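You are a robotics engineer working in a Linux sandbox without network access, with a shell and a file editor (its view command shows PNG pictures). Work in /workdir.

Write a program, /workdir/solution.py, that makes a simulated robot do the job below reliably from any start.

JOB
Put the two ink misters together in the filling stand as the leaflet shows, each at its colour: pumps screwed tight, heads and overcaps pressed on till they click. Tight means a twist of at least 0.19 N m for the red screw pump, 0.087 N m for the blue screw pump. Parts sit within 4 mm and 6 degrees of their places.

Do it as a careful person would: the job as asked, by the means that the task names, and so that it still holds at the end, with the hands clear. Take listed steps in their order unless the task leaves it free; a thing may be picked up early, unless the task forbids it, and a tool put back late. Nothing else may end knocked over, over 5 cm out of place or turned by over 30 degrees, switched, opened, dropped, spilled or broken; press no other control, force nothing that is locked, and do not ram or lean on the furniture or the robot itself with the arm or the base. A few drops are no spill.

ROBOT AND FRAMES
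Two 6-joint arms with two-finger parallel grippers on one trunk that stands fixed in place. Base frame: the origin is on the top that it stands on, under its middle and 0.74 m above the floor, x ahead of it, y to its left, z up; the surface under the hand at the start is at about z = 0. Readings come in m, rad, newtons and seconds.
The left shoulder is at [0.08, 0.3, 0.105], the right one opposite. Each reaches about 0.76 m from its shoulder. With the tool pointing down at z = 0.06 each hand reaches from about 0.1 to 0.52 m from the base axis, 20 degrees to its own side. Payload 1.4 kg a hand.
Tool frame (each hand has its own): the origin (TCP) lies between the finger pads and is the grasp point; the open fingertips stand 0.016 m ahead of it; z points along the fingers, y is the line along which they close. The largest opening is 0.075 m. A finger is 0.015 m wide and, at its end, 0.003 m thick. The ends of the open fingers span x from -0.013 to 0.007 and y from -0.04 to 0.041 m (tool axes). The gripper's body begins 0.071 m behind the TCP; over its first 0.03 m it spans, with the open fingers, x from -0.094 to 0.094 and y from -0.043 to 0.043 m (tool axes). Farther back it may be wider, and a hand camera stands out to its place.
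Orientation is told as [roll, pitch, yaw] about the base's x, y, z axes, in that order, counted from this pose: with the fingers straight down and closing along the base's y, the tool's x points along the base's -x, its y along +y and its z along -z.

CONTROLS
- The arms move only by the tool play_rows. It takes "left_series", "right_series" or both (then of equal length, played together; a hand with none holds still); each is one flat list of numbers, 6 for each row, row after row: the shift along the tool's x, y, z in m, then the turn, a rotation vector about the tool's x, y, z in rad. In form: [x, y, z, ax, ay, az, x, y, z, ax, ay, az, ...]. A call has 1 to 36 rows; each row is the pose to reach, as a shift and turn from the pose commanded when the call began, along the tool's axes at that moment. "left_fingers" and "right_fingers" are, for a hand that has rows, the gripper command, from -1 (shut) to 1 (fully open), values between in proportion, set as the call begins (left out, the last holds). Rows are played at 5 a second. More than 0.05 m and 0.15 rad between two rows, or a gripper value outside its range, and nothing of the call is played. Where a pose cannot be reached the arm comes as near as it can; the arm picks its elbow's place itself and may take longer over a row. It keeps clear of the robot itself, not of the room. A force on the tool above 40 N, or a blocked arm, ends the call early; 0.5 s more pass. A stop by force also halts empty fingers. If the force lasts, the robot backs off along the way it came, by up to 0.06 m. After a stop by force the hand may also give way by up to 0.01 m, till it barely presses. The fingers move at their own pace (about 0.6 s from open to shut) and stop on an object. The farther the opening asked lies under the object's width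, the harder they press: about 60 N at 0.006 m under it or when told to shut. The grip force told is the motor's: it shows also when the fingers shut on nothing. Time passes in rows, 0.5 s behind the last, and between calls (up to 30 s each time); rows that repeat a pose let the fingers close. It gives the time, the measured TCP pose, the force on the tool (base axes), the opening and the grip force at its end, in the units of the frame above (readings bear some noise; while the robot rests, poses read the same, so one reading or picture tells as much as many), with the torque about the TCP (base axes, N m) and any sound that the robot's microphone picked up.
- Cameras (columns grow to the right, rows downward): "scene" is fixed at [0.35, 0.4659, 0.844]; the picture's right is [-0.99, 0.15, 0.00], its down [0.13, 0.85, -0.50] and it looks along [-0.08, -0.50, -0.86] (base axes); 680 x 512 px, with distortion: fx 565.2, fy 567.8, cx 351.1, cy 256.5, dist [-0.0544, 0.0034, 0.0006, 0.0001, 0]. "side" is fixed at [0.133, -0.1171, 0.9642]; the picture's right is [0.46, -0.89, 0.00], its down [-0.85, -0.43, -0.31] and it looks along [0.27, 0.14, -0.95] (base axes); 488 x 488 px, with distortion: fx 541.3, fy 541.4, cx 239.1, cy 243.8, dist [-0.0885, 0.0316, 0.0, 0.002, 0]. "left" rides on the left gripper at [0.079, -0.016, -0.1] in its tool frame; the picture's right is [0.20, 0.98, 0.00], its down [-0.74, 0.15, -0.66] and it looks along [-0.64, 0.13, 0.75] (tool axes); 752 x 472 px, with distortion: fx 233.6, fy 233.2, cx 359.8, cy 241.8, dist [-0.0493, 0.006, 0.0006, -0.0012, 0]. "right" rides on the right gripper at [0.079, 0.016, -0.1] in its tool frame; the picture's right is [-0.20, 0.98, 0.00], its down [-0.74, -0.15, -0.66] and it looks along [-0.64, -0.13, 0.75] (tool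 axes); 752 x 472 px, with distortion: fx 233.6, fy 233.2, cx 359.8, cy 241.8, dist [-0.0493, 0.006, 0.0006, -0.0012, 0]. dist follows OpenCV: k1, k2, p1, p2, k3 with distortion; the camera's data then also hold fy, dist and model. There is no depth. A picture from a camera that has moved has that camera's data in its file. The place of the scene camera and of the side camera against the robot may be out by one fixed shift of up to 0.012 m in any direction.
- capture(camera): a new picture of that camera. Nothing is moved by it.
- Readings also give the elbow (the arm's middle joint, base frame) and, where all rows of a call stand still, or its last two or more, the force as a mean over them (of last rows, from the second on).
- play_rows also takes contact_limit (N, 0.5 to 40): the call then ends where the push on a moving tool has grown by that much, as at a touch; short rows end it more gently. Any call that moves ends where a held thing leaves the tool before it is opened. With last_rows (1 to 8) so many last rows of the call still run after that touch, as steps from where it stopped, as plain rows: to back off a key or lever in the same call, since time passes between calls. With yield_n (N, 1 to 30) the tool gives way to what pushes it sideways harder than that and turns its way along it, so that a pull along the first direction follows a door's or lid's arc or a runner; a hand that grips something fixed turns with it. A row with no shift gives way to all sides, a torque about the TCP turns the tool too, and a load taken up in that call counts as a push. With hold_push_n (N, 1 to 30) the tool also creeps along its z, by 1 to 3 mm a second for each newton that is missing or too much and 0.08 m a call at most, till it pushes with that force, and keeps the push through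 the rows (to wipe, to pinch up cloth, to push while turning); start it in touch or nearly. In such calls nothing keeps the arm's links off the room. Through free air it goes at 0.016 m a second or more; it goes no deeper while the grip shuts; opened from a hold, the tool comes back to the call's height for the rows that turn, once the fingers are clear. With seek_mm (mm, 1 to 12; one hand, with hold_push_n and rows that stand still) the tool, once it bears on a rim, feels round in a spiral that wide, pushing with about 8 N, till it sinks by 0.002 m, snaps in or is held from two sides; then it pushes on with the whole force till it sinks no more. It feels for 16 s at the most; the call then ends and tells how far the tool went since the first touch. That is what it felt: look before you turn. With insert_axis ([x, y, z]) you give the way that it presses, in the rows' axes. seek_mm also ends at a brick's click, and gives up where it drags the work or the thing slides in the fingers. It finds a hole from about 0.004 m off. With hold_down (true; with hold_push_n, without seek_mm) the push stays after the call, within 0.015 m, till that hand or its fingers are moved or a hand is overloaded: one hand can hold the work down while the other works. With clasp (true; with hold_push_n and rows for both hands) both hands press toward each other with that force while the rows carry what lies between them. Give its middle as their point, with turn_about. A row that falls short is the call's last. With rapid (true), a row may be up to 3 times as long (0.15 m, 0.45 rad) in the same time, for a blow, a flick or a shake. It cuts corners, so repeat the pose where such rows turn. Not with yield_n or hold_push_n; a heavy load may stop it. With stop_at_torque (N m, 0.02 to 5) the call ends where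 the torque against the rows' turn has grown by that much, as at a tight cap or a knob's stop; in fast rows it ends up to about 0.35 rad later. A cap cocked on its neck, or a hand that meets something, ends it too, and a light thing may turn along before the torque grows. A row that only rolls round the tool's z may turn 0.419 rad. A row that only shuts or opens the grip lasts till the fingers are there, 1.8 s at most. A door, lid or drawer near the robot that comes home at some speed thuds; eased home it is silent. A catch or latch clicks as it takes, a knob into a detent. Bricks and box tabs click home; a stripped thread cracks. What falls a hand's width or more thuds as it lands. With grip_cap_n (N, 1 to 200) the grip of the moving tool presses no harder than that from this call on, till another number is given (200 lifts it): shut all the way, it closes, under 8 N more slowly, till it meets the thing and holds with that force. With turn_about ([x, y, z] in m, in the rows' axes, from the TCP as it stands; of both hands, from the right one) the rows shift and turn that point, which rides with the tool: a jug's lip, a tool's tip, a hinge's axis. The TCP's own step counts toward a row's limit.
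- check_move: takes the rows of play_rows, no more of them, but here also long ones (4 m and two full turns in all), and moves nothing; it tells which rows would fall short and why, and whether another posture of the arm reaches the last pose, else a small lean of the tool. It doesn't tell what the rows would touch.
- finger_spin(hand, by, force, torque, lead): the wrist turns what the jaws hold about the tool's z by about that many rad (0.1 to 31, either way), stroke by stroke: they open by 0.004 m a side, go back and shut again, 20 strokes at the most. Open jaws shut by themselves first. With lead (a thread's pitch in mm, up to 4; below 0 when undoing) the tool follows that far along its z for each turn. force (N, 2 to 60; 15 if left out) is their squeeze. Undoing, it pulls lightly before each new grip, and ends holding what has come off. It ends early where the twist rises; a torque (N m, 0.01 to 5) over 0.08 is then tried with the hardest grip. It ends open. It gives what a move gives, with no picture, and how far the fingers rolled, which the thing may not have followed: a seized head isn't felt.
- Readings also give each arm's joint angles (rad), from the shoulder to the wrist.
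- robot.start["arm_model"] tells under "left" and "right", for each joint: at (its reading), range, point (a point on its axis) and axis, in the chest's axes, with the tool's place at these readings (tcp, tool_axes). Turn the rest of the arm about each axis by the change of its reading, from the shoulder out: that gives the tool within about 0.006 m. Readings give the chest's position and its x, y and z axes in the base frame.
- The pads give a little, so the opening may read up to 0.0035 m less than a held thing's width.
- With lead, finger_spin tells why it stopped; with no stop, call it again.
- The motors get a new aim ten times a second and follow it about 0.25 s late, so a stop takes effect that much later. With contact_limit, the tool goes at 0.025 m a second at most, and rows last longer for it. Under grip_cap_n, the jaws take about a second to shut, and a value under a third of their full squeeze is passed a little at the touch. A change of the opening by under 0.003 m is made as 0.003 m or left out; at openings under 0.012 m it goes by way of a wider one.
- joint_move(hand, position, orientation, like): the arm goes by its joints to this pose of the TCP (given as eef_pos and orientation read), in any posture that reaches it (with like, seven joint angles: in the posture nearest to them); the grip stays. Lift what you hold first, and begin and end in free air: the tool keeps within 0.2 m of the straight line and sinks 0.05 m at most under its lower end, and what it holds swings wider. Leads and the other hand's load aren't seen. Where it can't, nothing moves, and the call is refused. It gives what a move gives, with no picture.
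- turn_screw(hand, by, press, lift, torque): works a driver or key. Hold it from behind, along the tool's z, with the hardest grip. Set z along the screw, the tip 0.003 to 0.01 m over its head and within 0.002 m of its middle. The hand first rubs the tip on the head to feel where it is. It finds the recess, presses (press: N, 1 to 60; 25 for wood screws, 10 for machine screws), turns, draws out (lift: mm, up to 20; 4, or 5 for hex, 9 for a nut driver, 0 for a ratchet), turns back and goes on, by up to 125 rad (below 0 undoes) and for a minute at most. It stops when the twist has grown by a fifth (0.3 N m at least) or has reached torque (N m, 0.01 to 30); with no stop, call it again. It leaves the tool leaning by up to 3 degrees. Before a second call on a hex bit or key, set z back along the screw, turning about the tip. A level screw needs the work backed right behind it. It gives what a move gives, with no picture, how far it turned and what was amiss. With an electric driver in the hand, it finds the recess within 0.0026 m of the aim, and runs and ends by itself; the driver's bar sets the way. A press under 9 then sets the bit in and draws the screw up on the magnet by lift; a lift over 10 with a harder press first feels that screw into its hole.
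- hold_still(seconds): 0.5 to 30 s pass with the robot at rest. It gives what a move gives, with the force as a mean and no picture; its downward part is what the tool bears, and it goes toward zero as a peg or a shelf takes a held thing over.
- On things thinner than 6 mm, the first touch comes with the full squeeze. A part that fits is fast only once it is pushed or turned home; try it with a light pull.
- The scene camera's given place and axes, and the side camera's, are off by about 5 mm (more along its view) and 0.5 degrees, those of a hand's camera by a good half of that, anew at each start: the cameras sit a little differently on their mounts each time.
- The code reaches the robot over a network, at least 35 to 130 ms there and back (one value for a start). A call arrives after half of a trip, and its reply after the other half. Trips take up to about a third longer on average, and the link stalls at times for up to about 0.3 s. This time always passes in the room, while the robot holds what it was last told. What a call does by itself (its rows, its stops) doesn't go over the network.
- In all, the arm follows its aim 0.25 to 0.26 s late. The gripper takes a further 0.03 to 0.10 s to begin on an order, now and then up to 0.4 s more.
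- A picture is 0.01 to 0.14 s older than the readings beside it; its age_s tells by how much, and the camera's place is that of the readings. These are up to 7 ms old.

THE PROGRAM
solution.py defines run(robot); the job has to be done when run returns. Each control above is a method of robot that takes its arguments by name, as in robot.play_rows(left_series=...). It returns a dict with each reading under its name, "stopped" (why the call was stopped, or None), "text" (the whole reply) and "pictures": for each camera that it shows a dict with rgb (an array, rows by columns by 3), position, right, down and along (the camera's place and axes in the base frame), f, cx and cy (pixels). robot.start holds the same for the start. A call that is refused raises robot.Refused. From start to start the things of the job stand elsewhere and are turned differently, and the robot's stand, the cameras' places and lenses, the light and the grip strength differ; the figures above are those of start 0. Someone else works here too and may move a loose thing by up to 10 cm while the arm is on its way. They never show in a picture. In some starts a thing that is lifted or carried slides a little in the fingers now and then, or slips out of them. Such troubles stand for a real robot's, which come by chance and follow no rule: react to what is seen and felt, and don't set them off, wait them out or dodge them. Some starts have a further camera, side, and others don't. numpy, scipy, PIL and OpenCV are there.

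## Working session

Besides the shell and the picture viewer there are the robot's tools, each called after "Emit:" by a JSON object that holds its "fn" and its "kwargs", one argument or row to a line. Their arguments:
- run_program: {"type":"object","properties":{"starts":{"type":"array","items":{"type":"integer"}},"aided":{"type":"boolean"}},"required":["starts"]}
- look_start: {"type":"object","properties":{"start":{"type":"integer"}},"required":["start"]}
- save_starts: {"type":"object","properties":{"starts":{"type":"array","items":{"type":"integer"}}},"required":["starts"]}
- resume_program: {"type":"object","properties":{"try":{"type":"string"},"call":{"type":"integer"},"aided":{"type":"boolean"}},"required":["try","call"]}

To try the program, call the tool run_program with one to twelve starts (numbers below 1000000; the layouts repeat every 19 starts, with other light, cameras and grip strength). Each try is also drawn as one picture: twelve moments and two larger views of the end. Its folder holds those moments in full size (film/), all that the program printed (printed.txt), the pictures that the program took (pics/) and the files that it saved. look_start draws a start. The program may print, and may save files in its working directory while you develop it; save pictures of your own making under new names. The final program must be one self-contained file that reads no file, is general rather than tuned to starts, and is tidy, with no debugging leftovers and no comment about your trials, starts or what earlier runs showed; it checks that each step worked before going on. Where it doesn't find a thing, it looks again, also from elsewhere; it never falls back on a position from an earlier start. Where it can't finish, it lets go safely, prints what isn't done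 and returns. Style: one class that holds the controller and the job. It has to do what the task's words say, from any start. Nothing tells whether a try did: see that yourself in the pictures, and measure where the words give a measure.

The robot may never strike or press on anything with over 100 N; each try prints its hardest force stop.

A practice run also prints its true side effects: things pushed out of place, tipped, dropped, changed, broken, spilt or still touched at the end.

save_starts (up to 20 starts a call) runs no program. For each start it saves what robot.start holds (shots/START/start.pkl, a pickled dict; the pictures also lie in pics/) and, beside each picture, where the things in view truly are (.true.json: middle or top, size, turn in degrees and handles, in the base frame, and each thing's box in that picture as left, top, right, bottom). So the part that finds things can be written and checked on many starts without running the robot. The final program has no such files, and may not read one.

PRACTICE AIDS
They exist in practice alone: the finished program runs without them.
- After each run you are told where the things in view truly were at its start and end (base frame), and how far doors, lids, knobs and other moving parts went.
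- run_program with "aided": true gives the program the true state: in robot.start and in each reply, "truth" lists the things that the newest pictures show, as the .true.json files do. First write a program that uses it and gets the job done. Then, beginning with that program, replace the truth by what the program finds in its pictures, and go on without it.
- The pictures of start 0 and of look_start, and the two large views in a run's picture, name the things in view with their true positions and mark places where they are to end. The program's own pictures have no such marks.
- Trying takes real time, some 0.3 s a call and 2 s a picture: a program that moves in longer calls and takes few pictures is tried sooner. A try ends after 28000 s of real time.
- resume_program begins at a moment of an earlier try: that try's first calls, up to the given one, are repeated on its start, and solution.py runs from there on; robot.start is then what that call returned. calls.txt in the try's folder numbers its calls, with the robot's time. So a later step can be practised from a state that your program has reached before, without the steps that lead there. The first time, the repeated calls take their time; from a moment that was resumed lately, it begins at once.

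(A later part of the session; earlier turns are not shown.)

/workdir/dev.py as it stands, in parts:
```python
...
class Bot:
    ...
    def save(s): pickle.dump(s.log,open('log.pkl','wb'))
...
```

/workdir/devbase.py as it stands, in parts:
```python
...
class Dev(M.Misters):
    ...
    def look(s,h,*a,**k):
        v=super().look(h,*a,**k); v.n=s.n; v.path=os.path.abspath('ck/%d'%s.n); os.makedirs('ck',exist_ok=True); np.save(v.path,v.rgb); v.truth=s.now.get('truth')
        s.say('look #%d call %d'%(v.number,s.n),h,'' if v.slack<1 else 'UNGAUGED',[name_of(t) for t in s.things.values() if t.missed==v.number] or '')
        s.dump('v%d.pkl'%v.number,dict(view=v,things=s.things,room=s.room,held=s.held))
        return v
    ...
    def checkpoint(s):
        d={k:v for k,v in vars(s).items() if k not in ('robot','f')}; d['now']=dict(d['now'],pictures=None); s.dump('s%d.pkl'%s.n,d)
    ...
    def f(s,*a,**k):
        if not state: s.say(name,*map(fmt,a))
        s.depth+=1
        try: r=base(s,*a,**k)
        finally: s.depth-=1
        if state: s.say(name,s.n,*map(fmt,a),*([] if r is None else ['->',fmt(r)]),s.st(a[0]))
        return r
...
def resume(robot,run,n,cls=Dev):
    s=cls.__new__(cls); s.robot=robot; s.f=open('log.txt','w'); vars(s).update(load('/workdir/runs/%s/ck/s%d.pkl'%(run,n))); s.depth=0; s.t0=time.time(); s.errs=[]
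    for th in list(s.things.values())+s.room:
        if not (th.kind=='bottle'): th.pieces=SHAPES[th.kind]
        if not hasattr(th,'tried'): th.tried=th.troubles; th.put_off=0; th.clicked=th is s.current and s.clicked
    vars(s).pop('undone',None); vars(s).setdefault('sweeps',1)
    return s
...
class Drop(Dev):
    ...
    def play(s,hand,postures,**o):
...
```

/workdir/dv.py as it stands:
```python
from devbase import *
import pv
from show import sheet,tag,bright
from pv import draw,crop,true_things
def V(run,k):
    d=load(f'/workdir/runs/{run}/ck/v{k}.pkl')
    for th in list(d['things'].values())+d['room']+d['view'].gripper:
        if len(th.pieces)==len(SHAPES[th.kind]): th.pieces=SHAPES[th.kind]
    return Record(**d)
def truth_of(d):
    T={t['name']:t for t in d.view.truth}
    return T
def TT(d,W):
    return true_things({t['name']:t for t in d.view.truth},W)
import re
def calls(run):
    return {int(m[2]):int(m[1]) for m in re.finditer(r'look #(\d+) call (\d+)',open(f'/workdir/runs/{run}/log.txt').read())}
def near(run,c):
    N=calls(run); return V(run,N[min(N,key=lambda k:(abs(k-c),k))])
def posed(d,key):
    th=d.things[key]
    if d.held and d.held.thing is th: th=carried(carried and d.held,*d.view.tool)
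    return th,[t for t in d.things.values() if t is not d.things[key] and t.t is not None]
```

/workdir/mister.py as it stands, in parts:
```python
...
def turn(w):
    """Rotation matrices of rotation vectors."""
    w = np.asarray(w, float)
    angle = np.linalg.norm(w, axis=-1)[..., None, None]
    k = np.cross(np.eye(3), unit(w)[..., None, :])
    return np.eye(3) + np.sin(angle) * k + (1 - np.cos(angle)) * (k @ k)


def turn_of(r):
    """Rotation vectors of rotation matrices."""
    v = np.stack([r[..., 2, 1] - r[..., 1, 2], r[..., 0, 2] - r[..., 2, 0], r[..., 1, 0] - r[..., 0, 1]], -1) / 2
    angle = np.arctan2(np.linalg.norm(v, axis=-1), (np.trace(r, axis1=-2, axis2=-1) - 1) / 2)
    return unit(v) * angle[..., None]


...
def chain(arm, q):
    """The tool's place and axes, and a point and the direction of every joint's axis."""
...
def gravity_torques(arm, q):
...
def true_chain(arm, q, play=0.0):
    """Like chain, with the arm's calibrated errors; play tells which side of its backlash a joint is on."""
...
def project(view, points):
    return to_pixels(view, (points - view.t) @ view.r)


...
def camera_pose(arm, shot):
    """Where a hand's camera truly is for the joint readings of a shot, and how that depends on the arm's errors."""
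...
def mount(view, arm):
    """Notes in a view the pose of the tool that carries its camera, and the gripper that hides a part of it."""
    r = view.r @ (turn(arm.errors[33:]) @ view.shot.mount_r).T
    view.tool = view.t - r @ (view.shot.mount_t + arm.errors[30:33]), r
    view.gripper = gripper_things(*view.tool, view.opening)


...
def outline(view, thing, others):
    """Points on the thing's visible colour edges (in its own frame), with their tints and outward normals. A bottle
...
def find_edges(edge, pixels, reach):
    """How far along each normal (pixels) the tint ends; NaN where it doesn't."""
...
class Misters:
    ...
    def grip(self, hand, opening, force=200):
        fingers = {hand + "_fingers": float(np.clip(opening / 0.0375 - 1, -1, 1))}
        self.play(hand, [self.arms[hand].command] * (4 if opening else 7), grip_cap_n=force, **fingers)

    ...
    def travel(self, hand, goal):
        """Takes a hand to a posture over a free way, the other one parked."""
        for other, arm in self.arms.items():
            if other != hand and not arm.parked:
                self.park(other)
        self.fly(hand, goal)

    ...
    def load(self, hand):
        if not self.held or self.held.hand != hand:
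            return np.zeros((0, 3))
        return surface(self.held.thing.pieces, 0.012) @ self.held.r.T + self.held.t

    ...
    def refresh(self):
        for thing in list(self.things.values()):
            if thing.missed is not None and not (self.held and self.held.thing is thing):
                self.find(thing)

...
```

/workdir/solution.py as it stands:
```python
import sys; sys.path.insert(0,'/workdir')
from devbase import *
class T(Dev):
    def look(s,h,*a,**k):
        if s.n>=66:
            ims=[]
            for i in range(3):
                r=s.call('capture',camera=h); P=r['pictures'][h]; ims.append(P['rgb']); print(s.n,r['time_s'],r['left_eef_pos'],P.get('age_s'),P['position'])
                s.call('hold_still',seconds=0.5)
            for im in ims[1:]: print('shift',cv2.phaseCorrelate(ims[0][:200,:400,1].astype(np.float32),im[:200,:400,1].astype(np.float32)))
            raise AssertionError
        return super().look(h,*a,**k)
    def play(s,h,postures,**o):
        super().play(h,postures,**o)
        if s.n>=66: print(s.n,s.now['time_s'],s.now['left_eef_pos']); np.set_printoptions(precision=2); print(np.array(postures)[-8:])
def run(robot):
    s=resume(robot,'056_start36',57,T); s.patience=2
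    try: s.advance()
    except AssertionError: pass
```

Emit:
{"fn": "resume_program", "kwargs": {
  "try": "056_start36",
  "call": 57,
  "aided": true
}}

```text
start 36: the program crashed; ended at 151 s after 11 calls; force stops 0; side effects: none; picture: runs/057_start36/film.png
truly, at the start (base frame, m): filling stand middle [0.255, 0.089, 0.023], turned 176.0 degrees; red spray bottle middle [0.423, 0.078, 0.051], turned 14.0 degrees; blue spray bottle middle [0.383, 0.02, 0.051], turned -166.0 degrees; red screw pump middle [0.375, -0.223, 0.066], turned -90.0 degrees; red spray head middle [0.268, -0.124, 0.015], turned 155.0 degrees; red overcap middle [0.327, 0.215, 0.021], turned 149.0 degrees; blue screw pump middle [0.375, -0.157, 0.066], turned -90.0 degrees; blue spray head middle [0.275, 0.18, 0.015], turned -90.0 degrees; blue overcap middle [0.353, -0.086, 0.021], turned -178.0 degrees; pump rack middle [0.375, -0.19, 0.045], turned -90.0 degrees; mister project board middle [0.305, 0.05, 0.004], turned -90.0 degrees; mister leaflet middle [0.575, 0.05, 0.133], turned -90.0 degrees
truly, at the end (base frame, m): filling stand middle [0.255, 0.089, 0.023], turned 176.0 degrees; red spray bottle middle [0.438, 0.003, 0.026], turned -140.0 degrees; blue spray bottle middle [0.382, 0.02, 0.051], turned -166.0 degrees; red screw pump middle [0.375, -0.223, 0.066], turned -90.0 degrees; red spray head middle [0.268, -0.124, 0.015], turned 155.0 degrees; red overcap middle [0.327, 0.215, 0.021], turned 149.0 degrees; blue screw pump middle [0.375, -0.157, 0.066], turned -90.0 degrees; blue spray head middle [0.275, 0.18, 0.015], turned -90.0 degrees; blue overcap middle [0.353, -0.086, 0.021], turned -178.0 degrees; mister leaflet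 middle [0.575, 0.05, 0.133], turned -90.0 degrees; mister project board middle [0.305, 0.05, 0.004], turned -90.0 degrees; pump rack middle [0.375, -0.19, 0.045], turned -90.0 degrees; folded teal t-shirt middle [0.271, -0.759, 0.03], turned -89.0 degrees; folded teal t-shirt middle [0.276, -0.754, 0.01], turned -91.0 degrees
66 148.6 [0.4212, 0.0949, 0.1664]
[[ 0.42  0.41  1.18  1.24  1.14 -0.79]
 [ 0.42  0.41  1.18  1.24  1.14 -0.79]
 [ 0.42  0.41  1.18  1.24  1.14 -0.79]
 [ 0.42  0.41  1.18  1.24  1.14 -0.79]]
67 151.2 [0.4521, 0.0038, 0.0833]
[[ 0.48  0.5   1.06  1.25  1.24 -0.64]
 [ 0.53  0.61  0.9   1.29  1.33 -0.49]
 [ 0.59  0.72  0.75  1.32  1.42 -0.35]
 [ 0.64  0.84  0.6   1.36  1.51 -0.2 ]
 [ 0.64  0.84  0.6   1.36  1.51 -0.2 ]
 [ 0.64  0.87  0.63  1.33  1.51 -0.2 ]
 [ 0.65  0.91  0.67  1.31  1.51 -0.2 ]
 [ 0.65  0.91  0.67  1.31  1.51 -0.2 ]]
Traceback (most recent call last):
  File "solution.py", line 18, in run
    try: s.advance()
         ~~~~~~~~~^^
  File "/workdir/devbase.py", line 64, in advance
    try: super().advance()
         ~~~~~~~~~~~~~~~^^
  File "/workdir/mister.py", line 1755, in advance
    self.pick(part)
    ~~~~~~~~~^^^^^^
  File "/workdir/devbase.py", line 97, in f
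    try: r=base(s,*a,**k)
           ~~~~^^^^^^^^^^
  File "/workdir/mister.py", line 1416, in pick
    view = self.look(hand)
  File "solution.py", line 8, in look
    r=s.call('capture',camera=h); P=r['pictures'][h]; ims.append(P['rgb']); print(s.n,r['time_s'],r['left_eef_pos'],P.get('age_s'),P['position'])
                                                                                      ~^^^^^^^^^^
KeyError: 'time_s'
```

```bash
cd /workdir && sed -i "s/print(s.n,r\['time_s'\],r\['left_eef_pos'\],P.get('age_s'),P\['position'\])/print(s.n,list(r) if i==0 else '',s.now['left_eef_pos'],P.get('age_s'),P['position'])/" solution.py && cat solution.py | sed -n 8p
```

```text
                r=s.call('capture',camera=h); P=r['pictures'][h]; ims.append(P['rgb']); print(s.n,list(r) if i==0 else '',s.now['left_eef_pos'],P.get('age_s'),P['position'])
```

Emit:
{"fn": "resume_program", "kwargs": {
  "try": "056_start36",
  "call": 57,
  "aided": true
}}

```text
start 36: the program ran to its end; ended at 155 s after 16 calls; force stops 0; side effects: none; picture: runs/058_start36/film.png
truly, at the start (base frame, m): filling stand middle [0.255, 0.089, 0.023], turned 176.0 degrees; red spray bottle middle [0.423, 0.078, 0.051], turned 14.0 degrees; blue spray bottle middle [0.383, 0.02, 0.051], turned -166.0 degrees; red screw pump middle [0.375, -0.223, 0.066], turned -90.0 degrees; red spray head middle [0.268, -0.124, 0.015], turned 155.0 degrees; red overcap middle [0.327, 0.215, 0.021], turned 149.0 degrees; blue screw pump middle [0.375, -0.157, 0.066], turned -90.0 degrees; blue spray head middle [0.275, 0.18, 0.015], turned -90.0 degrees; blue overcap middle [0.353, -0.086, 0.021], turned -178.0 degrees; pump rack middle [0.375, -0.19, 0.045], turned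 -90.0 degrees; mister project board middle [0.305, 0.05, 0.004], turned -90.0 degrees; mister leaflet middle [0.575, 0.05, 0.133], turned -90.0 degrees
truly, at the end (base frame, m): filling stand middle [0.255, 0.089, 0.023], turned 176.0 degrees; red spray bottle middle [0.438, 0.003, 0.026], turned -140.0 degrees; blue spray bottle middle [0.382, 0.02, 0.051], turned -166.0 degrees; red screw pump middle [0.375, -0.223, 0.066], turned -90.0 degrees; red spray head middle [0.268, -0.124, 0.015], turned 155.0 degrees; red overcap middle [0.327, 0.215, 0.021], turned 149.0 degrees; blue screw pump middle [0.375, -0.157, 0.066], turned -90.0 degrees; blue spray head middle [0.275, 0.18, 0.015], turned -90.0 degrees; blue overcap middle [0.353, -0.086, 0.021], turned -178.0 degrees; mister leaflet middle [0.575, 0.05, 0.133], turned -90.0 degrees; mister project board middle [0.305, 0.05, 0.004], turned -90.0 degrees; pump rack middle [0.375, -0.19, 0.045], turned -90.0 degrees; folded teal t-shirt middle [0.271, -0.759, 0.03], turned -89.0 degrees; folded teal t-shirt middle [0.276, -0.754, 0.01], turned -91.0 degrees
66 148.1 [0.4214, 0.095, 0.1663]
[[ 0.42  0.41  1.18  1.24  1.13 -0.79]
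 [ 0.42  0.41  1.18  1.24  1.13 -0.79]
 [ 0.42  0.41  1.18  1.24  1.13 -0.79]
 [ 0.42  0.41  1.18  1.24  1.13 -0.79]]
67 150.8 [0.4501, 0.0045, 0.0893]
[[ 0.47  0.5   1.05  1.26  1.24 -0.65]
 [ 0.53  0.61  0.9   1.29  1.33 -0.5 ]
 [ 0.59  0.72  0.75  1.32  1.42 -0.36]
 [ 0.64  0.84  0.6   1.36  1.51 -0.21]
 [ 0.64  0.84  0.6   1.36  1.51 -0.21]
 [ 0.64  0.87  0.63  1.33  1.51 -0.21]
 [ 0.65  0.91  0.67  1.31  1.51 -0.21]
 [ 0.65  0.91  0.67  1.31  1.51 -0.21]]
68 ['stopped', 'text', 'taken', 'truth', 'pictures'] [0.4501, 0.0045, 0.0893] 0.04 [0.37 0.07 0.16]
70  [0.4501, 0.0044, 0.0892] 0.046 [0.37 0.07 0.16]
72  [0.4501, 0.0044, 0.0891] 0.031 [0.37 0.07 0.16]
shift ((0.08174909998007251, 0.07667779856920731), 0.9890234965324401)
shift ((0.1845456317194305, 0.16817899066450082), 0.9831746292114257)
```

```bash
cd /workdir && ls runs/058_start36/pics | tail -8; cat > /tmp/lf10.py <<'E'
import sys,glob,re,json
sys.path.insert(0,'/workdir')
from dv import *
from PIL import Image
np.set_printoptions(precision=1,suppress=True,linewidth=220)
run='056_start36'
for k in (24,25,26,27,28):
    v=V(run,k).view; print(k,v.shot.mount_t*1000)
a=V(run,26).view.rgb
fs=sorted(glob.glob('/workdir/runs/058_start36/pics/*left.png')); print(fs[-3:])
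b=np.array(Image.open(fs[-1]).convert('RGB')); print(open(fs[-1][:-3]+'json').read()[:500])
Image.fromarray(np.hstack([a,b])).save('/workdir/view/a.png')
E
sh py /tmp/lf10.py | cut -c1-700
```

```text
085_left.json
085_left.png
089_left.json
089_left.png
091_left.json
091_left.png
093_left.json
093_left.png
24 [ 79.5 -16.6 -99.5]
25 [ 79.1 -16.4 -99.5]
26 [ 79.  -16.3 -99.4]
27 [ 78.9 -16.  -99.2]
28 [ 79.3 -16.7 -99.1]
['/workdir/runs/058_start36/pics/089_left.png', '/workdir/runs/058_start36/pics/091_left.png', '/workdir/runs/058_start36/pics/093_left.png']
{"position": [0.3719, 0.0729, 0.1643], "right": [0.6246, 0.7787, -0.059], "down": [0.4654, -0.3105, 0.8288], "along": [0.6271, -0.5451, -0.5565], "f": 233.6, "cx": 359.8, "cy": 241.8, "fy": 233.2, "dist": [-0.0493, 0.006, 0.0006, -0.0012, 0], "model": "radial", "age_s": 0.031}
```

View /workdir/view/a.png

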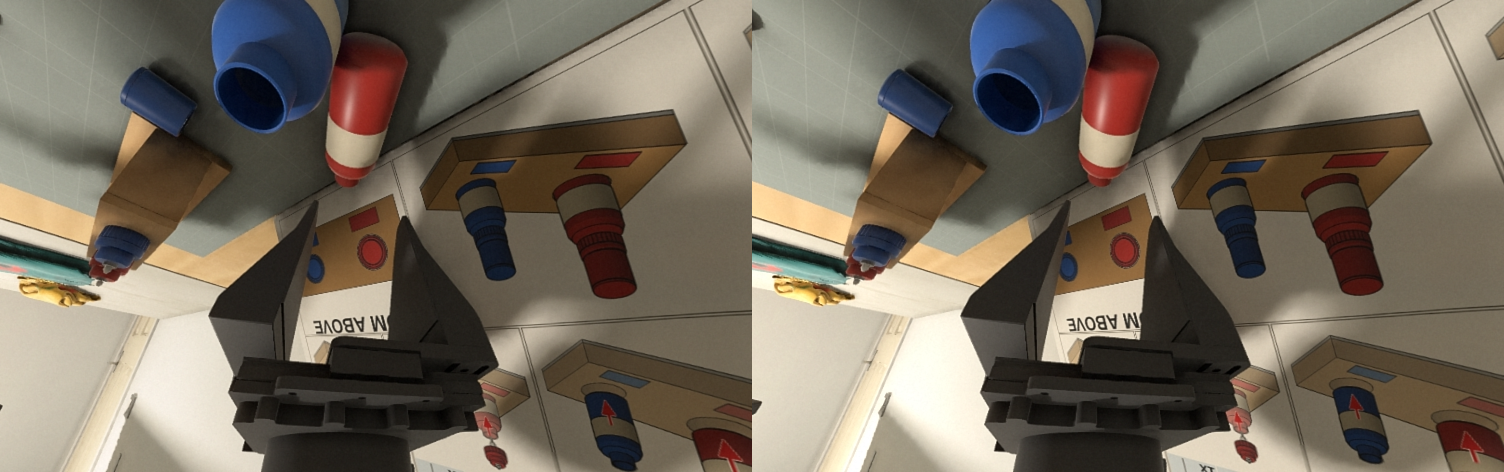

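```bash
cd /workdir && cat > /tmp/lf11.py <<'E'
import sys,glob,re,json
sys.path.insert(0,'/workdir')
from dv import *
from scipy.optimize import least_squares
np.set_printoptions(precision=2,suppress=True,linewidth=220)
run='056_start36'
S=load(f'/workdir/runs/{run}/ck/s68.pkl'); arms=S['arms']
d0=V(run,26); N=calls(run)
things=[t for t in d0.things.values() if t.t is not None]
print({k:(t.t*1000) for k,t in d0.things.items()})
keys=(('bottle','blue'),('cap','blue'),('pump','blue'),('bottle','red'))
for c in sorted(N):
  if not 60<c<104: continue
  k=N[c]; d=V(run,k); v=d.view; arm=arms[v.hand]; tg=v.t.copy()
  t0,r0,_=camera_pose(arm,v.shot)
  v.t,v.r=t0,r0
  try:
   for reach in (30,20,12,8,5,3,2):
    mount(v,arm); E=[]
    for key in keys:
        th=d0.things[key]; e=outline(v,th,[t for t in things if t is not th])
        if not e: continue
        P=e.points@th.r.T+th.t; px=project(v,P); f=find_edges(e,px,reach); ok=np.isfinite(f)
        E.append((P[ok],e.normals[ok],(px*e.normals).sum(1)[ok]+f[ok]))
    P,NN,T=map(np.concatenate,zip(*E))
    def res(x):
        v.t,v.r=t0+x[:3],turn(x[3:])@r0
        return np.r_[(project(v,P)*NN).sum(1)-T,x*30]
    x=least_squares(res,np.r_[v.t-t0,turn_of(v.r@r0.T)],loss='cauchy',f_scale=reach/4,x_scale=[1,1,1,5,5,5]).x; e=res(x)
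  except Exception as ex: print(c,'x'); continue
  print(c,v.hand,v.slack,v.shot.q,'cam',(t0*1000).round(),'d',x[:3]*1000,np.degrees(x[3:]),len(e),'%.2f'%(np.abs(e)<1).mean())
E
sh py /tmp/lf11.py | cut -c1-700
```

```text
{('stand', None): array([260.23,  79.21,   7.99]), ('bottle', 'red'): array([416.53,  24.89,  25.01]), ('bottle', 'blue'): array([387.86,  10.21,   8.03]), ('pump', 'red'): array([ 380.42, -232.86,   82.01]), ('pump', 'blue'): array([ 380.02, -166.67,   82.02]), ('head', 'red'): array([ 273.08, -133.9 ,    8.  ]), ('head', 'blue'): array([280.19, 170.  ,   8.  ]), ('cap', 'red'): array([319.11, 212.95,  21.  ]), ('cap', 'blue'): array([343.45, -96.01,  21.02]), ('rack', None): array([ 380.22, -199.76,    8.  ])}
63 left 0.5 [ 0.53  0.24  1.45  0.97  1.58 -0.  ] cam [299. 125. 210.] d [ 3.46  0.13 -1.15] [-0.12  0.4  -0.39] 261 0.98
65 left 0.5 [ 0.42  0.39  1.22  1.21  1.15 -0.77] cam [372. 189. 212.] d [ 0.53 -0.7  -2.25] [-0.21 -0.12 -0.04] 181 0.97
68 left 2.0 [ 0.65  0.9   0.67  1.31  1.5  -0.22] cam [369.  55. 157.] d [13.56  1.66 -4.08] [-0.    0.47  0.43] 223 0.83
71 left 0.5 [ 0.66  0.85  0.73  1.29  1.5  -0.21] cam [361.  54. 161.] d [10.75  0.29 -4.02] [-0.03  0.43  0.11] 224 0.90
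73 left 0.5 [0.83 0.33 1.36 1.12 2.   0.72] cam [237.  -6. 195.] d [1.76 1.29 1.07] [-0.08  0.51 -0.33] 241 0.94
76 right 0.5 [ 0.72  0.18  1.54  0.81  1.35 -0.34] cam [ 296. -114.  198.] d [-0.28  6.02  0.28] [-1.2   0.15 -1.35] 163 0.99
78 right 0.5 [0.84 0.19 1.53 0.82 1.69 0.2 ] cam [250. -53. 199.] d [0.91 2.88 0.88] [-0.49  0.33 -0.61] 202 0.95
80 right 0.5 [ 0.3  -0.2   1.96  0.79  1.69  0.19] cam [ 258. -213.  189.] d [0.68 1.02 0.44] [-0.    0.32 -0.08] 227 0.97
82 right 0.5 [ 0.11 -0.17  1.94  0.83  1.19 -0.63] cam [ 278. -305.  184.] d [0.19 0.17 0.63] [-0.19  0.29 -0.22] 201 0.98
84 right 0.5 [ 0.43  0.22  1.46  1.29  1.24 -1.16] cam [ 357. -257.  219.] d [ 0.46 -0.12 -1.59] [ 0.01 -0.15 -0.27] 208 0.97
87 right 0.5 [0.54 0.69 1.11 1.17 1.48 1.35] cam [401.  35. 173.] d [-0.05 -0.81 -2.24] [-0.26  0.05 -0.07] 210 0.87
91 left 0.5 [ 0.63  0.67  1.17  0.92  1.48 -0.21] cam [364.  68. 126.] d [ 1.24 -1.02  0.19] [ 0.02  0.23 -0.12] 241 0.81
96 left 0.5 [ 0.63  0.66  1.22  0.84  1.47 -0.2 ] cam [364.  62. 113.] d [ 0.55 -0.99 -0.22] [ 0.12  0.37 -0.22] 243 0.71
98 left 0.5 [ 0.63  0.68  1.31  0.72  1.47 -0.2 ] cam [365.  60.  82.] d [-0.3  -0.16  0.47] [0.37 0.55 0.12] 238 0.71
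100 left 0.5 [ 0.63  0.69  1.33  0.7   1.47 -0.19] cam [364.  61.  73.] d [-0.31  0.97 -0.12] [0.03 0.33 0.22] 226 0.69
102 left 0.5 [ 0.63  0.69  1.33  0.7   1.47 -0.19] cam [364.  61.  73.] d [-0.53  0.46  0.27] [0.08 0.27 0.11] 231 0.67
```

```bash
cd /workdir && cat > solution.py <<'F'
import sys; sys.path.insert(0,'/workdir')
from devbase import *
def run(robot):
    s=resume(robot,'056_start36',57); s.refresh(); arm=s.arms['left']
    s.grip('left',0.05)
    a,b=np.array([0.63,0.55,1.15,1.0,1.48,-0.21]),np.array([0.65,0.9,0.67,1.31,1.5,-0.22])
    s.travel('left',a)
    for q in [a+(b-a)*f for f in (0,0.3,0.5,0.7,0.85,1.0)]+[b+[0,-0.1,0,0,0,0],b+[0,-0.2,0,0,0,0],b+[0,-0.2,0,-0.2,0,0],b+[0,-0.2,-0.2,0,0,0]]:
        s.play('left',[q,q]); s.look('left',free=False)
    s.checkpoint()
F
```

```text
(no output)
```

Emit:
{"fn": "resume_program", "kwargs": {
  "try": "056_start36",
  "call": 57,
  "aided": true
}}

```text
start 36: the program ran to its end; ended at 156 s after 30 calls; force stops 0; side effects: none; picture: runs/059_start36/film.png
truly, at the start (base frame, m): filling stand middle [0.255, 0.089, 0.023], turned 176.0 degrees; red spray bottle middle [0.423, 0.078, 0.051], turned 14.0 degrees; blue spray bottle middle [0.383, 0.02, 0.051], turned -166.0 degrees; red screw pump middle [0.375, -0.223, 0.066], turned -90.0 degrees; red spray head middle [0.268, -0.124, 0.015], turned 155.0 degrees; red overcap middle [0.327, 0.215, 0.021], turned 149.0 degrees; blue screw pump middle [0.375, -0.157, 0.066], turned -90.0 degrees; blue spray head middle [0.275, 0.18, 0.015], turned -90.0 degrees; blue overcap middle [0.353, -0.086, 0.021], turned -178.0 degrees; pump rack middle [0.375, -0.19, 0.045], turned -90.0 degrees; mister project board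 middle [0.305, 0.05, 0.004], turned -90.0 degrees; mister leaflet middle [0.575, 0.05, 0.133], turned -90.0 degrees
truly, at the end (base frame, m): filling stand middle [0.255, 0.089, 0.023], turned 176.0 degrees; red spray bottle middle [0.438, 0.003, 0.026], turned -140.0 degrees; blue spray bottle middle [0.382, 0.02, 0.051], turned -166.0 degrees; red screw pump middle [0.375, -0.223, 0.066], turned -90.0 degrees; red spray head middle [0.268, -0.124, 0.015], turned 155.0 degrees; red overcap middle [0.327, 0.215, 0.021], turned 149.0 degrees; blue screw pump middle [0.375, -0.157, 0.066], turned -90.0 degrees; blue spray head middle [0.275, 0.18, 0.015], turned -90.0 degrees; blue overcap middle [0.353, -0.086, 0.021], turned -178.0 degrees; mister leaflet middle [0.575, 0.05, 0.133], turned -90.0 degrees; pump rack middle [0.375, -0.19, 0.045], turned -90.0 degrees; mister project board middle [0.305, 0.05, 0.004], turned -90.0 degrees; folded teal t-shirt middle [0.271, -0.759, 0.03], turned -89.0 degrees; folded teal t-shirt middle [0.276, -0.754, 0.01], turned -91.0 degrees
```

```bash
cd /workdir && sed -e "s/d0=V(run,26); N=calls(run)/d0=V(run,26); run='059_start36'; N=calls(run)/" /tmp/lf11.py > /tmp/lf12.py && sh py /tmp/lf12.py | cut -c1-200 | tail -12
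```

```text
63 left 0.5 [ 0.53  0.24  1.44  0.97  1.58 -0.  ] cam [299. 125. 211.] d [ 3.66  0.03 -1.64] [-0.19  0.38 -0.27] 261 0.98
65 left 0.5 [ 0.42  0.39  1.21  1.21  1.15 -0.78] cam [373. 189. 212.] d [ 0.17 -0.99 -2.6 ] [-0.19 -0.05 -0.06] 181 0.98
69 left 0.5 [ 0.63  0.53  1.14  1.01  1.47 -0.22] cam [345.  77. 184.] d [ 1.76  0.02 -2.3 ] [-0.24  0.04 -0.17] 236 0.97
71 left 0.5 [ 0.63  0.64  1.03  1.07  1.48 -0.22] cam [355.  69. 171.] d [ 1.98  0.27 -2.11] [-0.14  0.1  -0.09] 249 0.93
73 left 0.5 [ 0.64  0.7   0.93  1.14  1.48 -0.22] cam [359.  64. 170.] d [ 5.21  0.3  -2.71] [-0.07  0.17 -0.07] 237 0.92
75 left 0.5 [ 0.64  0.78  0.83  1.2   1.49 -0.21] cam [363.  59. 166.] d [ 8.34  0.06 -3.73] [-0.12  0.21 -0.09] 210 0.90
77 left 0.5 [ 0.65  0.83  0.76  1.25  1.49 -0.21] cam [364.  55. 163.] d [10.52  0.7  -4.2 ] [-0.04  0.33  0.08] 211 0.90
79 left 0.5 [ 0.65  0.86  0.71  1.28  1.49 -0.21] cam [366.  52. 160.] d [12.76  0.98 -4.59] [0.   0.36 0.14] 209 0.85
81 left 0.5 [ 0.65  0.8   0.7   1.29  1.49 -0.21] cam [363.  56. 189.] d [11.2   1.34 -3.99] [-0.08  0.26  0.16] 215 0.95
83 left 0.5 [ 0.65  0.72  0.69  1.29  1.49 -0.21] cam [357.  61. 219.] d [10.08  1.25 -3.22] [0.02 0.31 0.23] 165 0.95
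85 left 0.5 [ 0.65  0.72  0.69  1.12  1.49 -0.22] cam [384.  43. 217.] d [  23.72 -196.25  102.07] [56.37  4.82 -0.04] 53 0.66
87 left 2.0 [ 0.65  0.7   0.46  1.3   1.5  -0.21] cam [363.  52. 271.] d [18.58 -4.36 -7.86] [0.27 0.68 0.02] 43 0.98
```

```bash
cd /workdir && cat > /tmp/lf13.py <<'E'
import sys,glob,re,json
sys.path.insert(0,'/workdir')
from dv import *
from PIL import Image
np.set_printoptions(precision=2,suppress=True,linewidth=220)
run='059_start36'; N=calls(run); ims=[]
for c in (71,81):
    d=V(run,N[c]); v=d.view
    im=np.clip((v.rgb[:260,:500].astype(np.float32)-30)*2.2,0,255).astype(np.uint8); im=cv2.resize(im,None,fx=2,fy=2,interpolation=cv2.INTER_CUBIC)
    nodes=np.array([[x,y,MAT_Z] for x in np.arange(0.2,0.49,0.02) for y in np.arange(-0.2,0.21,0.02)])
    ok=(nodes-v.t)@v.r[:,2]>0.04
    for p in project(v,nodes[ok]): cv2.circle(im,(int(p[0]*2+1),int(p[1]*2+1)),2,(255,0,255),-1)
    for th in d.things.values():
        for piece in th.pieces:
            pts=piece.points@th.r.T+th.t
            if ((pts-v.t)@v.r[:,2]).min()>0.02:
                cv2.polylines(im,[cv2.convexHull((project(v,pts)*2+1).astype(np.int32))],True,(0,255,0),1)
    ims.append(im)
Image.fromarray(np.vstack(ims)).save('/workdir/view/a.png')
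E
sh py /tmp/lf13.py | cut -c1-700
```

```text
(no output)
```

View /workdir/view/a.png

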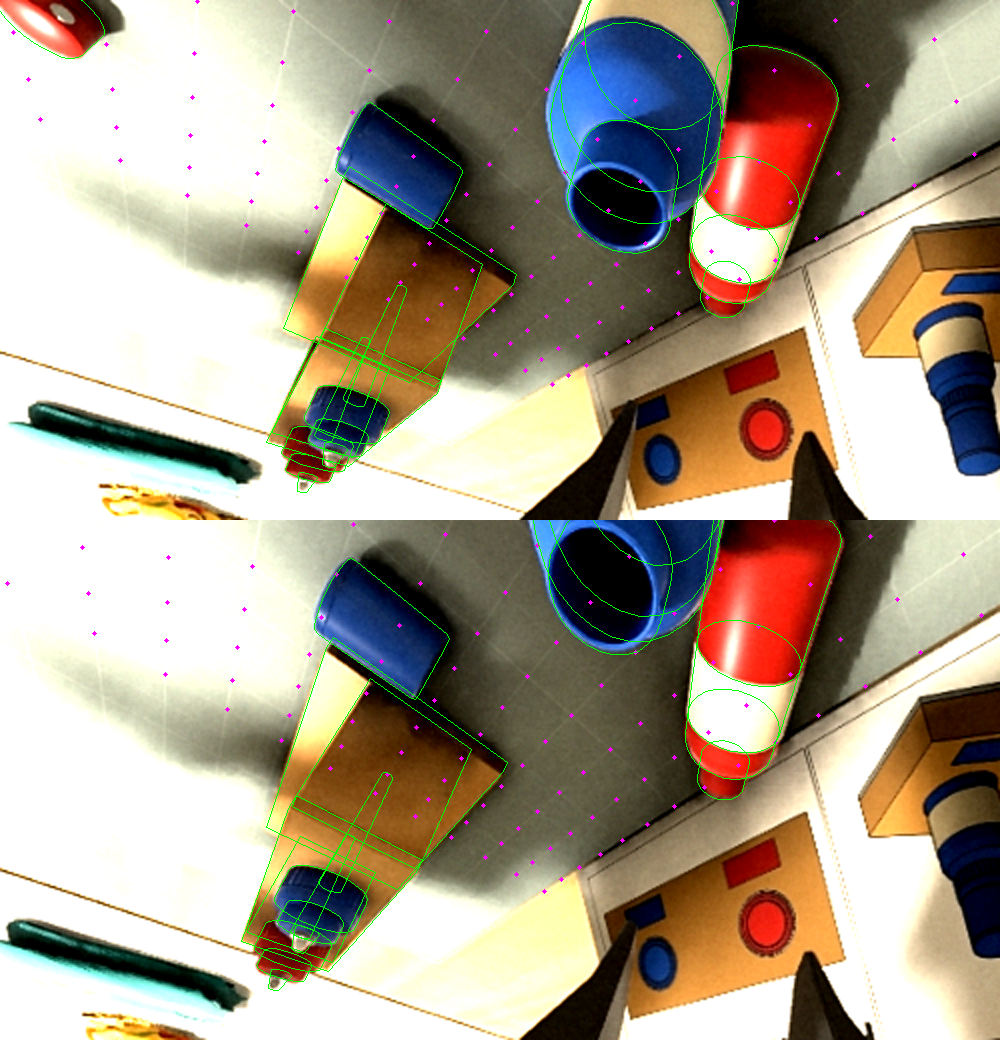

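```bash
cd /workdir && cat > /tmp/lf14.py <<'E'
import sys,glob,re,json
sys.path.insert(0,'/workdir')
from dv import *
np.set_printoptions(precision=2,suppress=True,linewidth=220)
run='059_start36'; N=calls(run)
S=load('/workdir/runs/056_start36/ck/s68.pkl'); arm=S['arms']['left']
for c in sorted(N):
    v=V(run,N[c]).view
    if v.hand!='left': continue
    t0,r0,_=camera_pose(arm,v.shot); p,r=chain(arm,v.shot.q)[:2]
    print(c,v.slack,v.shot.q,'mount',v.shot.mount_t*1000,'gauged-pred',(v.t-t0)*1000,np.degrees(turn_of(v.r@r0.T)),'G',gravity_torques(arm,v.shot.q))
E
sh py /tmp/lf14.py | cut -c1-250; grep -v "^ *fly" runs/059_start36/log.txt | tail -14
```

```text
63 0.5 [ 0.53  0.24  1.44  0.97  1.58 -0.  ] mount [ 79.52 -16.52 -99.91] gauged-pred [ 0.3  -0.12 -0.26] [ 0.02 -0.    0.13] G [ 0.    7.09  5.28  0.77 -0.01  0.  ]
65 0.5 [ 0.42  0.39  1.21  1.21  1.15 -0.78] mount [ 79.2  -16.02 -99.48] gauged-pred [-0.56 -0.19 -0.08] [ 0.1   0.02 -0.01] G [0.   7.84 5.01 0.57 0.19 0.  ]
69 0.5 [ 0.63  0.53  1.14  1.01  1.47 -0.22] mount [ 79.1  -16.29 -99.76] gauged-pred [-0.05  0.52 -0.01] [0.05 0.06 0.2 ] G [0.   9.02 5.24 0.74 0.04 0.  ]
71 0.5 [ 0.63  0.64  1.03  1.07  1.48 -0.22] mount [ 79.25 -16.09 -99.59] gauged-pred [ 0.36  0.81 -0.19] [0.14 0.09 0.26] G [0.   9.61 5.17 0.67 0.04 0.  ]
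73 0.5 [ 0.64  0.7   0.93  1.14  1.48 -0.22] mount [ 79.31 -16.55 -99.65] gauged-pred [ 1.    0.73 -0.89] [0.2  0.11 0.15] G [0.   9.94 5.11 0.63 0.04 0.  ]
75 0.5 [ 0.64  0.78  0.83  1.2   1.49 -0.21] mount [  79.21  -16.3  -100.16] gauged-pred [ 0.34  0.59 -1.76] [0.18 0.18 0.03] G [ 0.   10.27  5.04  0.59  0.04  0.  ]
77 0.5 [ 0.65  0.83  0.76  1.25  1.49 -0.21] mount [ 79.33 -16.34 -99.69] gauged-pred [-0.28  1.31 -2.2 ] [0.25 0.35 0.13] G [ 0.   10.47  4.98  0.55  0.04  0.  ]
79 0.5 [ 0.65  0.86  0.71  1.28  1.49 -0.21] mount [ 78.03 -16.01 -98.75] gauged-pred [-0.05  1.65 -3.11] [0.18 0.26 0.21] G [ 0.   10.61  4.95  0.53  0.04  0.  ]
81 0.5 [ 0.65  0.8   0.7   1.29  1.49 -0.21] mount [ 79.06 -16.41 -99.61] gauged-pred [ 9.8   1.67 -2.28] [0.17 0.21 0.42] G [ 0.   10.27  4.94  0.62  0.04  0.  ]
83 0.5 [ 0.65  0.72  0.69  1.29  1.49 -0.21] mount [ 79.35 -16.45 -99.51] gauged-pred [-0.83  1.49 -0.93] [0.29 0.31 0.32] G [0.   9.8  4.9  0.72 0.04 0.  ]
85 0.5 [ 0.65  0.72  0.69  1.12  1.49 -0.22] mount [ 79.11 -16.52 -99.38] gauged-pred [ 0.21  0.9  -1.28] [0.22 0.26 0.25] G [0.   9.99 5.09 0.92 0.03 0.  ]
87 2.0 [ 0.65  0.7   0.46  1.3   1.5  -0.21] mount [  79.88  -16.46 -100.05] gauged-pred [-0.02 -0.11 -0.35] [0.05 0.08 0.03] G [0.   9.44 4.6  0.97 0.03 0.  ]
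look_at [426.3  68.4 117.6]
 look #25 call 65 left  
found red bottle [416.6  24.5  25. ] t90.0 TRUE [476.2  20.8  26. ] t90 y-140
grip 66 left 0.05 p [421.5  76.4 174.1] l34 F [-4.3  0.7 -2.3] Mz -0.02 op 49.9 g0
look #26 call 69 left  
look #27 call 71 left  
look #28 call 73 left  
look #29 call 75 left  ['blue bottle', 'red pump']
look #30 call 77 left  ['blue pump', 'red head']
look #31 call 79 left  
look #32 call 81 left  
look #33 call 83 left  
look #34 call 85 left  
look #35 call 87 left UNGAUGED 
```

```bash
cd /workdir && cat > /tmp/lf15.py <<'E'
import sys,glob,re,json
sys.path.insert(0,'/workdir')
from dv import *
np.set_printoptions(precision=2,suppress=True,linewidth=220)
rows=[]
for run in sorted(glob.glob('/workdir/runs/05[1-6]*'))+sorted(glob.glob('/workdir/runs/04[5-9]*')):
    L=open(run+'/log.txt').read().split('\n'); name=run.split('/')[-1]
    for i,l in enumerate(L):
        m=re.match(r' *look #(\d+) call (\d+) (\w+) (\w*)',l)
        if m and 'fly' in L[i-1] and 'follow d' in L[i+1]:
            try: v=V(name,int(m[1])).view
            except Exception: continue
            if v.shot.q[2]<0.9: rows.append((round(v.shot.q[2],2),name,m[2],m[3],m[4],v.shot.q,(v.t*1000).round(),L[i+1].strip()[:62]))
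for r in sorted(rows,key=lambda r:r[0]): print(*r)
E
sh py /tmp/lf15.py | cut -c1-200
```

```text
0.52 054_start31 247 left  [0.77 0.75 0.52 1.3  1.58 0.06] [318.  15. 241.] follow d [ 0.1 -0.1  0. ] sup 0.85 blue pump [419.7 -47.8  82.
0.53 046_start22 120 right  [ 0.88  0.95  0.53  1.44  1.39 -1.6 ] [457.  13. 178.] follow d [-0.1  0.2  0. ] sup 0.90 red bottle [352.4 133.2  25
0.58 052_start31 257 left  [0.76 0.73 0.58 1.26 1.56 0.03] [322.  23. 238.] follow d [-0.  -0.1  0. ] sup 0.85 blue pump [422.1 -46.9  82.
0.67 056_start36 68 left UNGAUGED [ 0.65  0.9   0.67  1.31  1.5  -0.22] [369.  55. 157.] follow d [-9.6 -4.6  0. ] sup 0.05 0.82 red bottle [406.9  20.
0.67 046_start25 432 right  [ 0.88  0.77  0.67  1.28  1.11 -0.85] [360.  -5. 191.] follow d [ 0.2 -0.3 -0. ] sup 0.91 red cap [302.3 186.7  21. ]
0.68 056_start36 543 right  [ 0.96  0.77  0.68  1.12  1.2  -0.59] [327.  26. 188.] follow d [ 0.2 -0.2 -0. ] sup 0.91 red cap [319.9 215.6  21. ]
0.71 046_start25 406 right  [ 0.88  0.75  0.71  1.29  1.11 -0.87] [357. -12. 190.] follow d [0.1 0.3 0. ] sup 0.92 red cap [301. 184.  21.] t90.0
0.72 046_start20 627 left  [ 0.73  0.87  0.72  1.17  1.58 -0.01] [348.  16. 153.] follow d [-0.5  0.3 -0. ] sup 0.91 blue cap [460.4 -61.3  21. 
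0.72 046_start25 528 left  [ 1.04  0.87  0.72  1.34  1.65 -0.42] [276. -16. 164.] follow d [-0.3  1.2 -0. ] sup 0.82 blue cap [ 323.7 -124.5   2
0.73 056_start36 71 left  [ 0.66  0.85  0.73  1.29  1.5  -0.21] [362.  55. 159.] follow d [ 1.3  3.9 -0. ] sup 0.78 red bottle [408.2  24.3  25
0.74 046_start19 548 left  [ 0.47  0.9   0.74  1.32  0.88 -1.32] [486. 123. 110.] follow d [-0.2  0.6 -0. ] sup 0.88 blue cap [483.   -4.6  21. 
0.78 056_start34 446 right  [ 1.03  0.87  0.78  1.34  1.51 -0.38] [262.  13. 158.] follow d [0.  0.1 0. ] sup 0.79 blue head [299.  107.1   8. ] 
0.79 051_start27 165 right  [ 0.68  0.64  0.79  1.44  1.2  -1.13] [ 421. -131.  226.] follow d [ 0.2 -0.   0. ] sup 0.85 red bottle [409.5 -11.9  12
0.79 046_start19 561 right  [ 0.6   0.82  0.79  1.18  1.31 -0.65] [ 424. -108.  156.] follow d [ 0.  -0.6 -0. ] sup 0.90 blue cap [483.9  -1.6  21. 
0.82 054_start33 455 right  [ 0.82  0.71  0.82  1.14  1.18 -0.71] [367. -33. 183.] follow d [-0.6  0.8  0. ] sup 0.81 blue head [369.9 149.9  15.
0.88 051_start28 476 left  [ 0.65  0.78  0.88  1.29  1.42 -0.71] [412. 124. 165.] follow d [-0.3  0.3 -0. ] sup 0.90 blue cap [450.2  11.   21. 
```

```bash
cd /workdir && ls runs/059_start36/film runs/058_start36/film; tail -25 runs/059_start36/calls.txt
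```

```text
runs/058_start36/film:
00_120s.png
01_120s.png
02_130s.png
03_130s.png
04_130s.png
05_138s.png
06_138s.png
07_148s.png
08_148s.png
09_148s.png
10_155s.png
11_155s.png

runs/059_start36/film:
00_120s.png
01_120s.png
02_130s.png
03_130s.png
04_137s.png
05_137s.png
06_145s.png
07_145s.png
08_153s.png
09_153s.png
10_156s.png
11_156s.png
63 133.8 s capture
64 137.5 s play_rows
65 137.6 s capture
66 140.3 s play_rows
67 142.8 s play_rows
68 143.8 s play_rows
69 143.9 s capture
70 144.9 s play_rows
71 145.1 s capture
72 146.2 s play_rows
73 146.3 s capture
74 147.4 s play_rows
75 147.5 s capture
76 148.6 s play_rows
77 148.7 s capture
78 149.8 s play_rows
79 149.9 s capture
80 151.2 s play_rows
81 151.3 s capture
82 152.6 s play_rows
83 152.8 s capture
84 154.0 s play_rows
85 154.1 s capture
86 155.4 s play_rows
87 155.5 s capture
```

View /workdir/runs/058_start36/film.png

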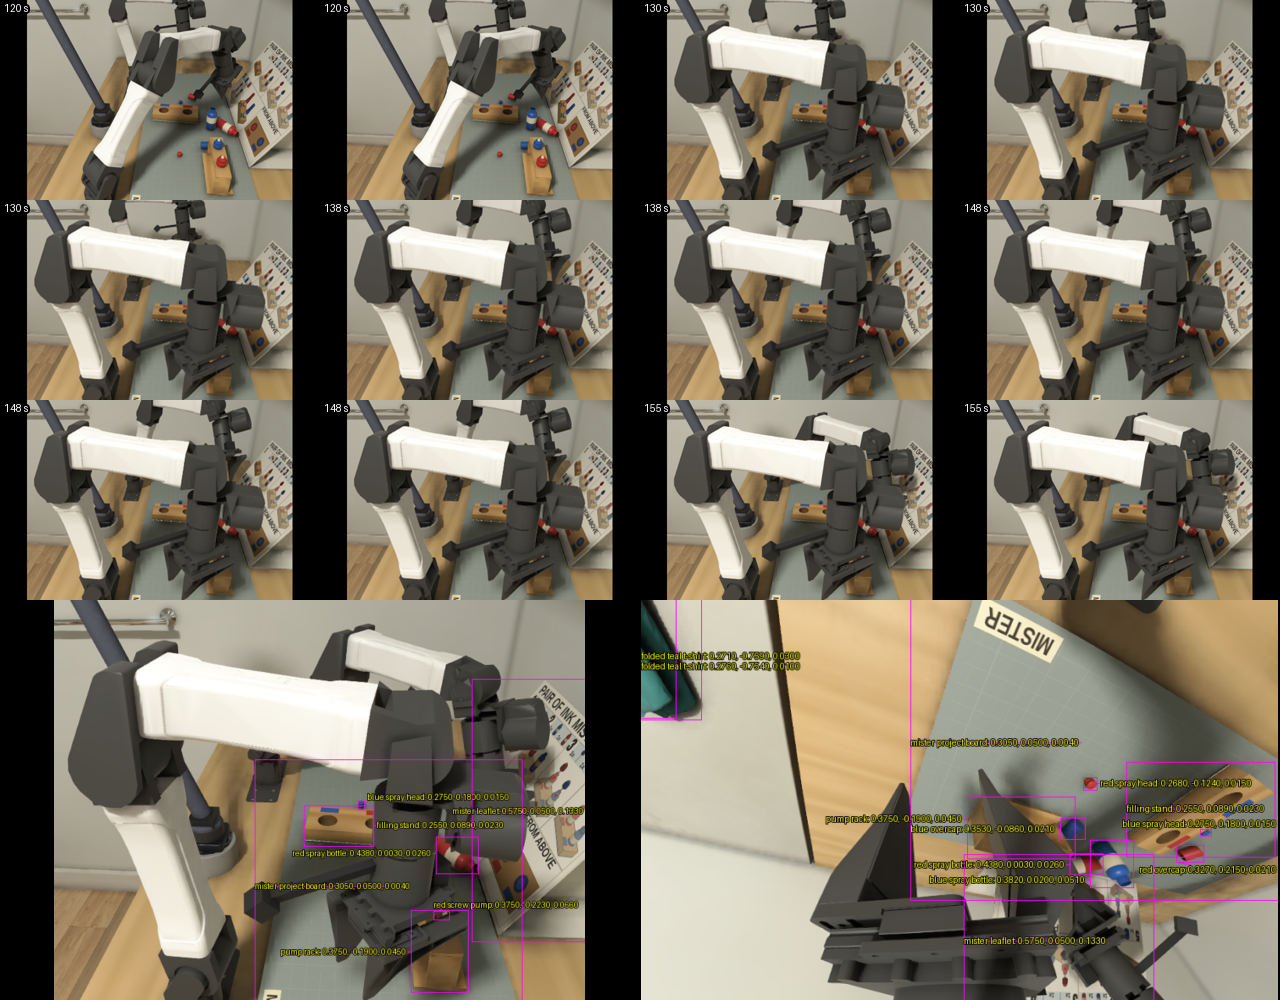

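```bash
cd /workdir && cat > /tmp/lf16.py <<'E'
import sys,glob,re,json
sys.path.insert(0,'/workdir')
from dv import *
np.set_printoptions(precision=1,suppress=True,linewidth=220)
run='059_start36'; N=calls(run)
S=load('/workdir/runs/056_start36/ck/s68.pkl'); arm=S['arms']['left']; W=np.array([5.2,-10,0])
D={63:(3.66,0,-1.6),65:(.2,-1,-2.6),69:(1.8,0,-2.3),71:(2,.3,-2.1),73:(5.2,.3,-2.7),75:(8.3,0,-3.7),77:(10.5,.7,-4.2),79:(12.8,1,-4.6),81:(11.2,1.3,-4),83:(10.1,1.3,-3.2),87:(18.6,-4.4,-7.9)}
for c in D:
    v=V(run,N[c]).view; q=v.shot.q
    e=(true_chain(arm,q)[0]-chain(arm,q)[0])*1000-W
    p,r=chain(arm,q)[:2]; ec=(camera_pose(arm,v.shot)[0]-(p+r@v.shot.mount_t))*1000-W
    print(c,'tcp',p*1000,'pred',e,'%.1f'%np.linalg.norm(e),'meas',e+D[c],'%.1f'%np.linalg.norm(e+D[c]),'cam',ec,ec+D[c],'far %.0f'%(1000*np.linalg.norm(p-arm.points[1])))
E
sh py /tmp/lf16.py | cut -c1-250
```

```text
63 tcp [413.2  96.8 160. ] pred [ -6.2 -10.4   9.6] 15.5 meas [ -2.5 -10.4   8. ] 13.4 cam [-9.6 -5.1 -0.3] [-5.9 -5.1 -1.9] far 394
65 tcp [421.6  95.5 165.8] pred [-4.2 -8.6  8.3] 12.6 meas [-4.  -9.6  5.7] 11.8 cam [-7.2 -5.5 -0.9] [-7.  -6.5 -3.5] far 403
69 tcp [436.8  16.6 132.5] pred [ -6.6 -11.6   8.1] 15.6 meas [ -4.8 -11.6   5.8] 13.8 cam [-9.2 -6.7 -1.7] [-7.4 -6.7 -4. ] far 456
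71 tcp [444.1  10.2 114.7] pred [ -6.2 -11.7   6.6] 14.8 meas [ -4.2 -11.4   4.5] 13.0 cam [-9.  -6.2 -3.1] [-7.  -5.9 -5.2] far 465
73 tcp [446.7   6.3 110. ] pred [ -6.  -11.9   5.7] 14.5 meas [ -0.8 -11.6   3. ] 12.0 cam [-9.2 -6.3 -3.8] [-4.  -6.  -6.5] far 470
75 tcp [449.1   2.5 102.4] pred [ -5.8 -12.    4.8] 14.1 meas [  2.5 -12.    1.1] 12.3 cam [-9.6 -6.5 -4.5] [-1.3 -6.5 -8.2] far 474
77 tcp [449.    0.5  97.1] pred [ -5.7 -12.1   4. ] 14.0 meas [  4.8 -11.4  -0.2] 12.3 cam [-9.9 -6.7 -5.1] [ 0.6 -6.  -9.3] far 475
79 tcp [449.   -1.4  93.7] pred [ -5.7 -12.1   3.6] 13.9 meas [  7.1 -11.1  -1. ] 13.3 cam [-10.   -6.8  -5.2] [ 2.8 -5.8 -9.8] far 476
81 tcp [449.7  -0.6 128. ] pred [ -6.1 -12.2   5.3] 14.6 meas [  5.1 -10.9   1.3] 12.1 cam [-9.6 -6.8 -4.2] [ 1.6 -5.5 -8.2] far 477
83 tcp [447.8   1.5 167.6] pred [ -6.8 -12.2   7.3] 15.7 meas [  3.3 -10.9   4.1] 12.0 cam [-9.2 -7.  -3.1] [ 0.9 -5.7 -6.3] far 478
87 tcp [463.3 -12.3 243.7] pred [ -9.2 -11.3  12. ] 18.9 meas [  9.4 -15.7   4.1] 18.7 cam [-10.1  -8.5   1.1] [  8.5 -12.9  -6.8] far 513
```

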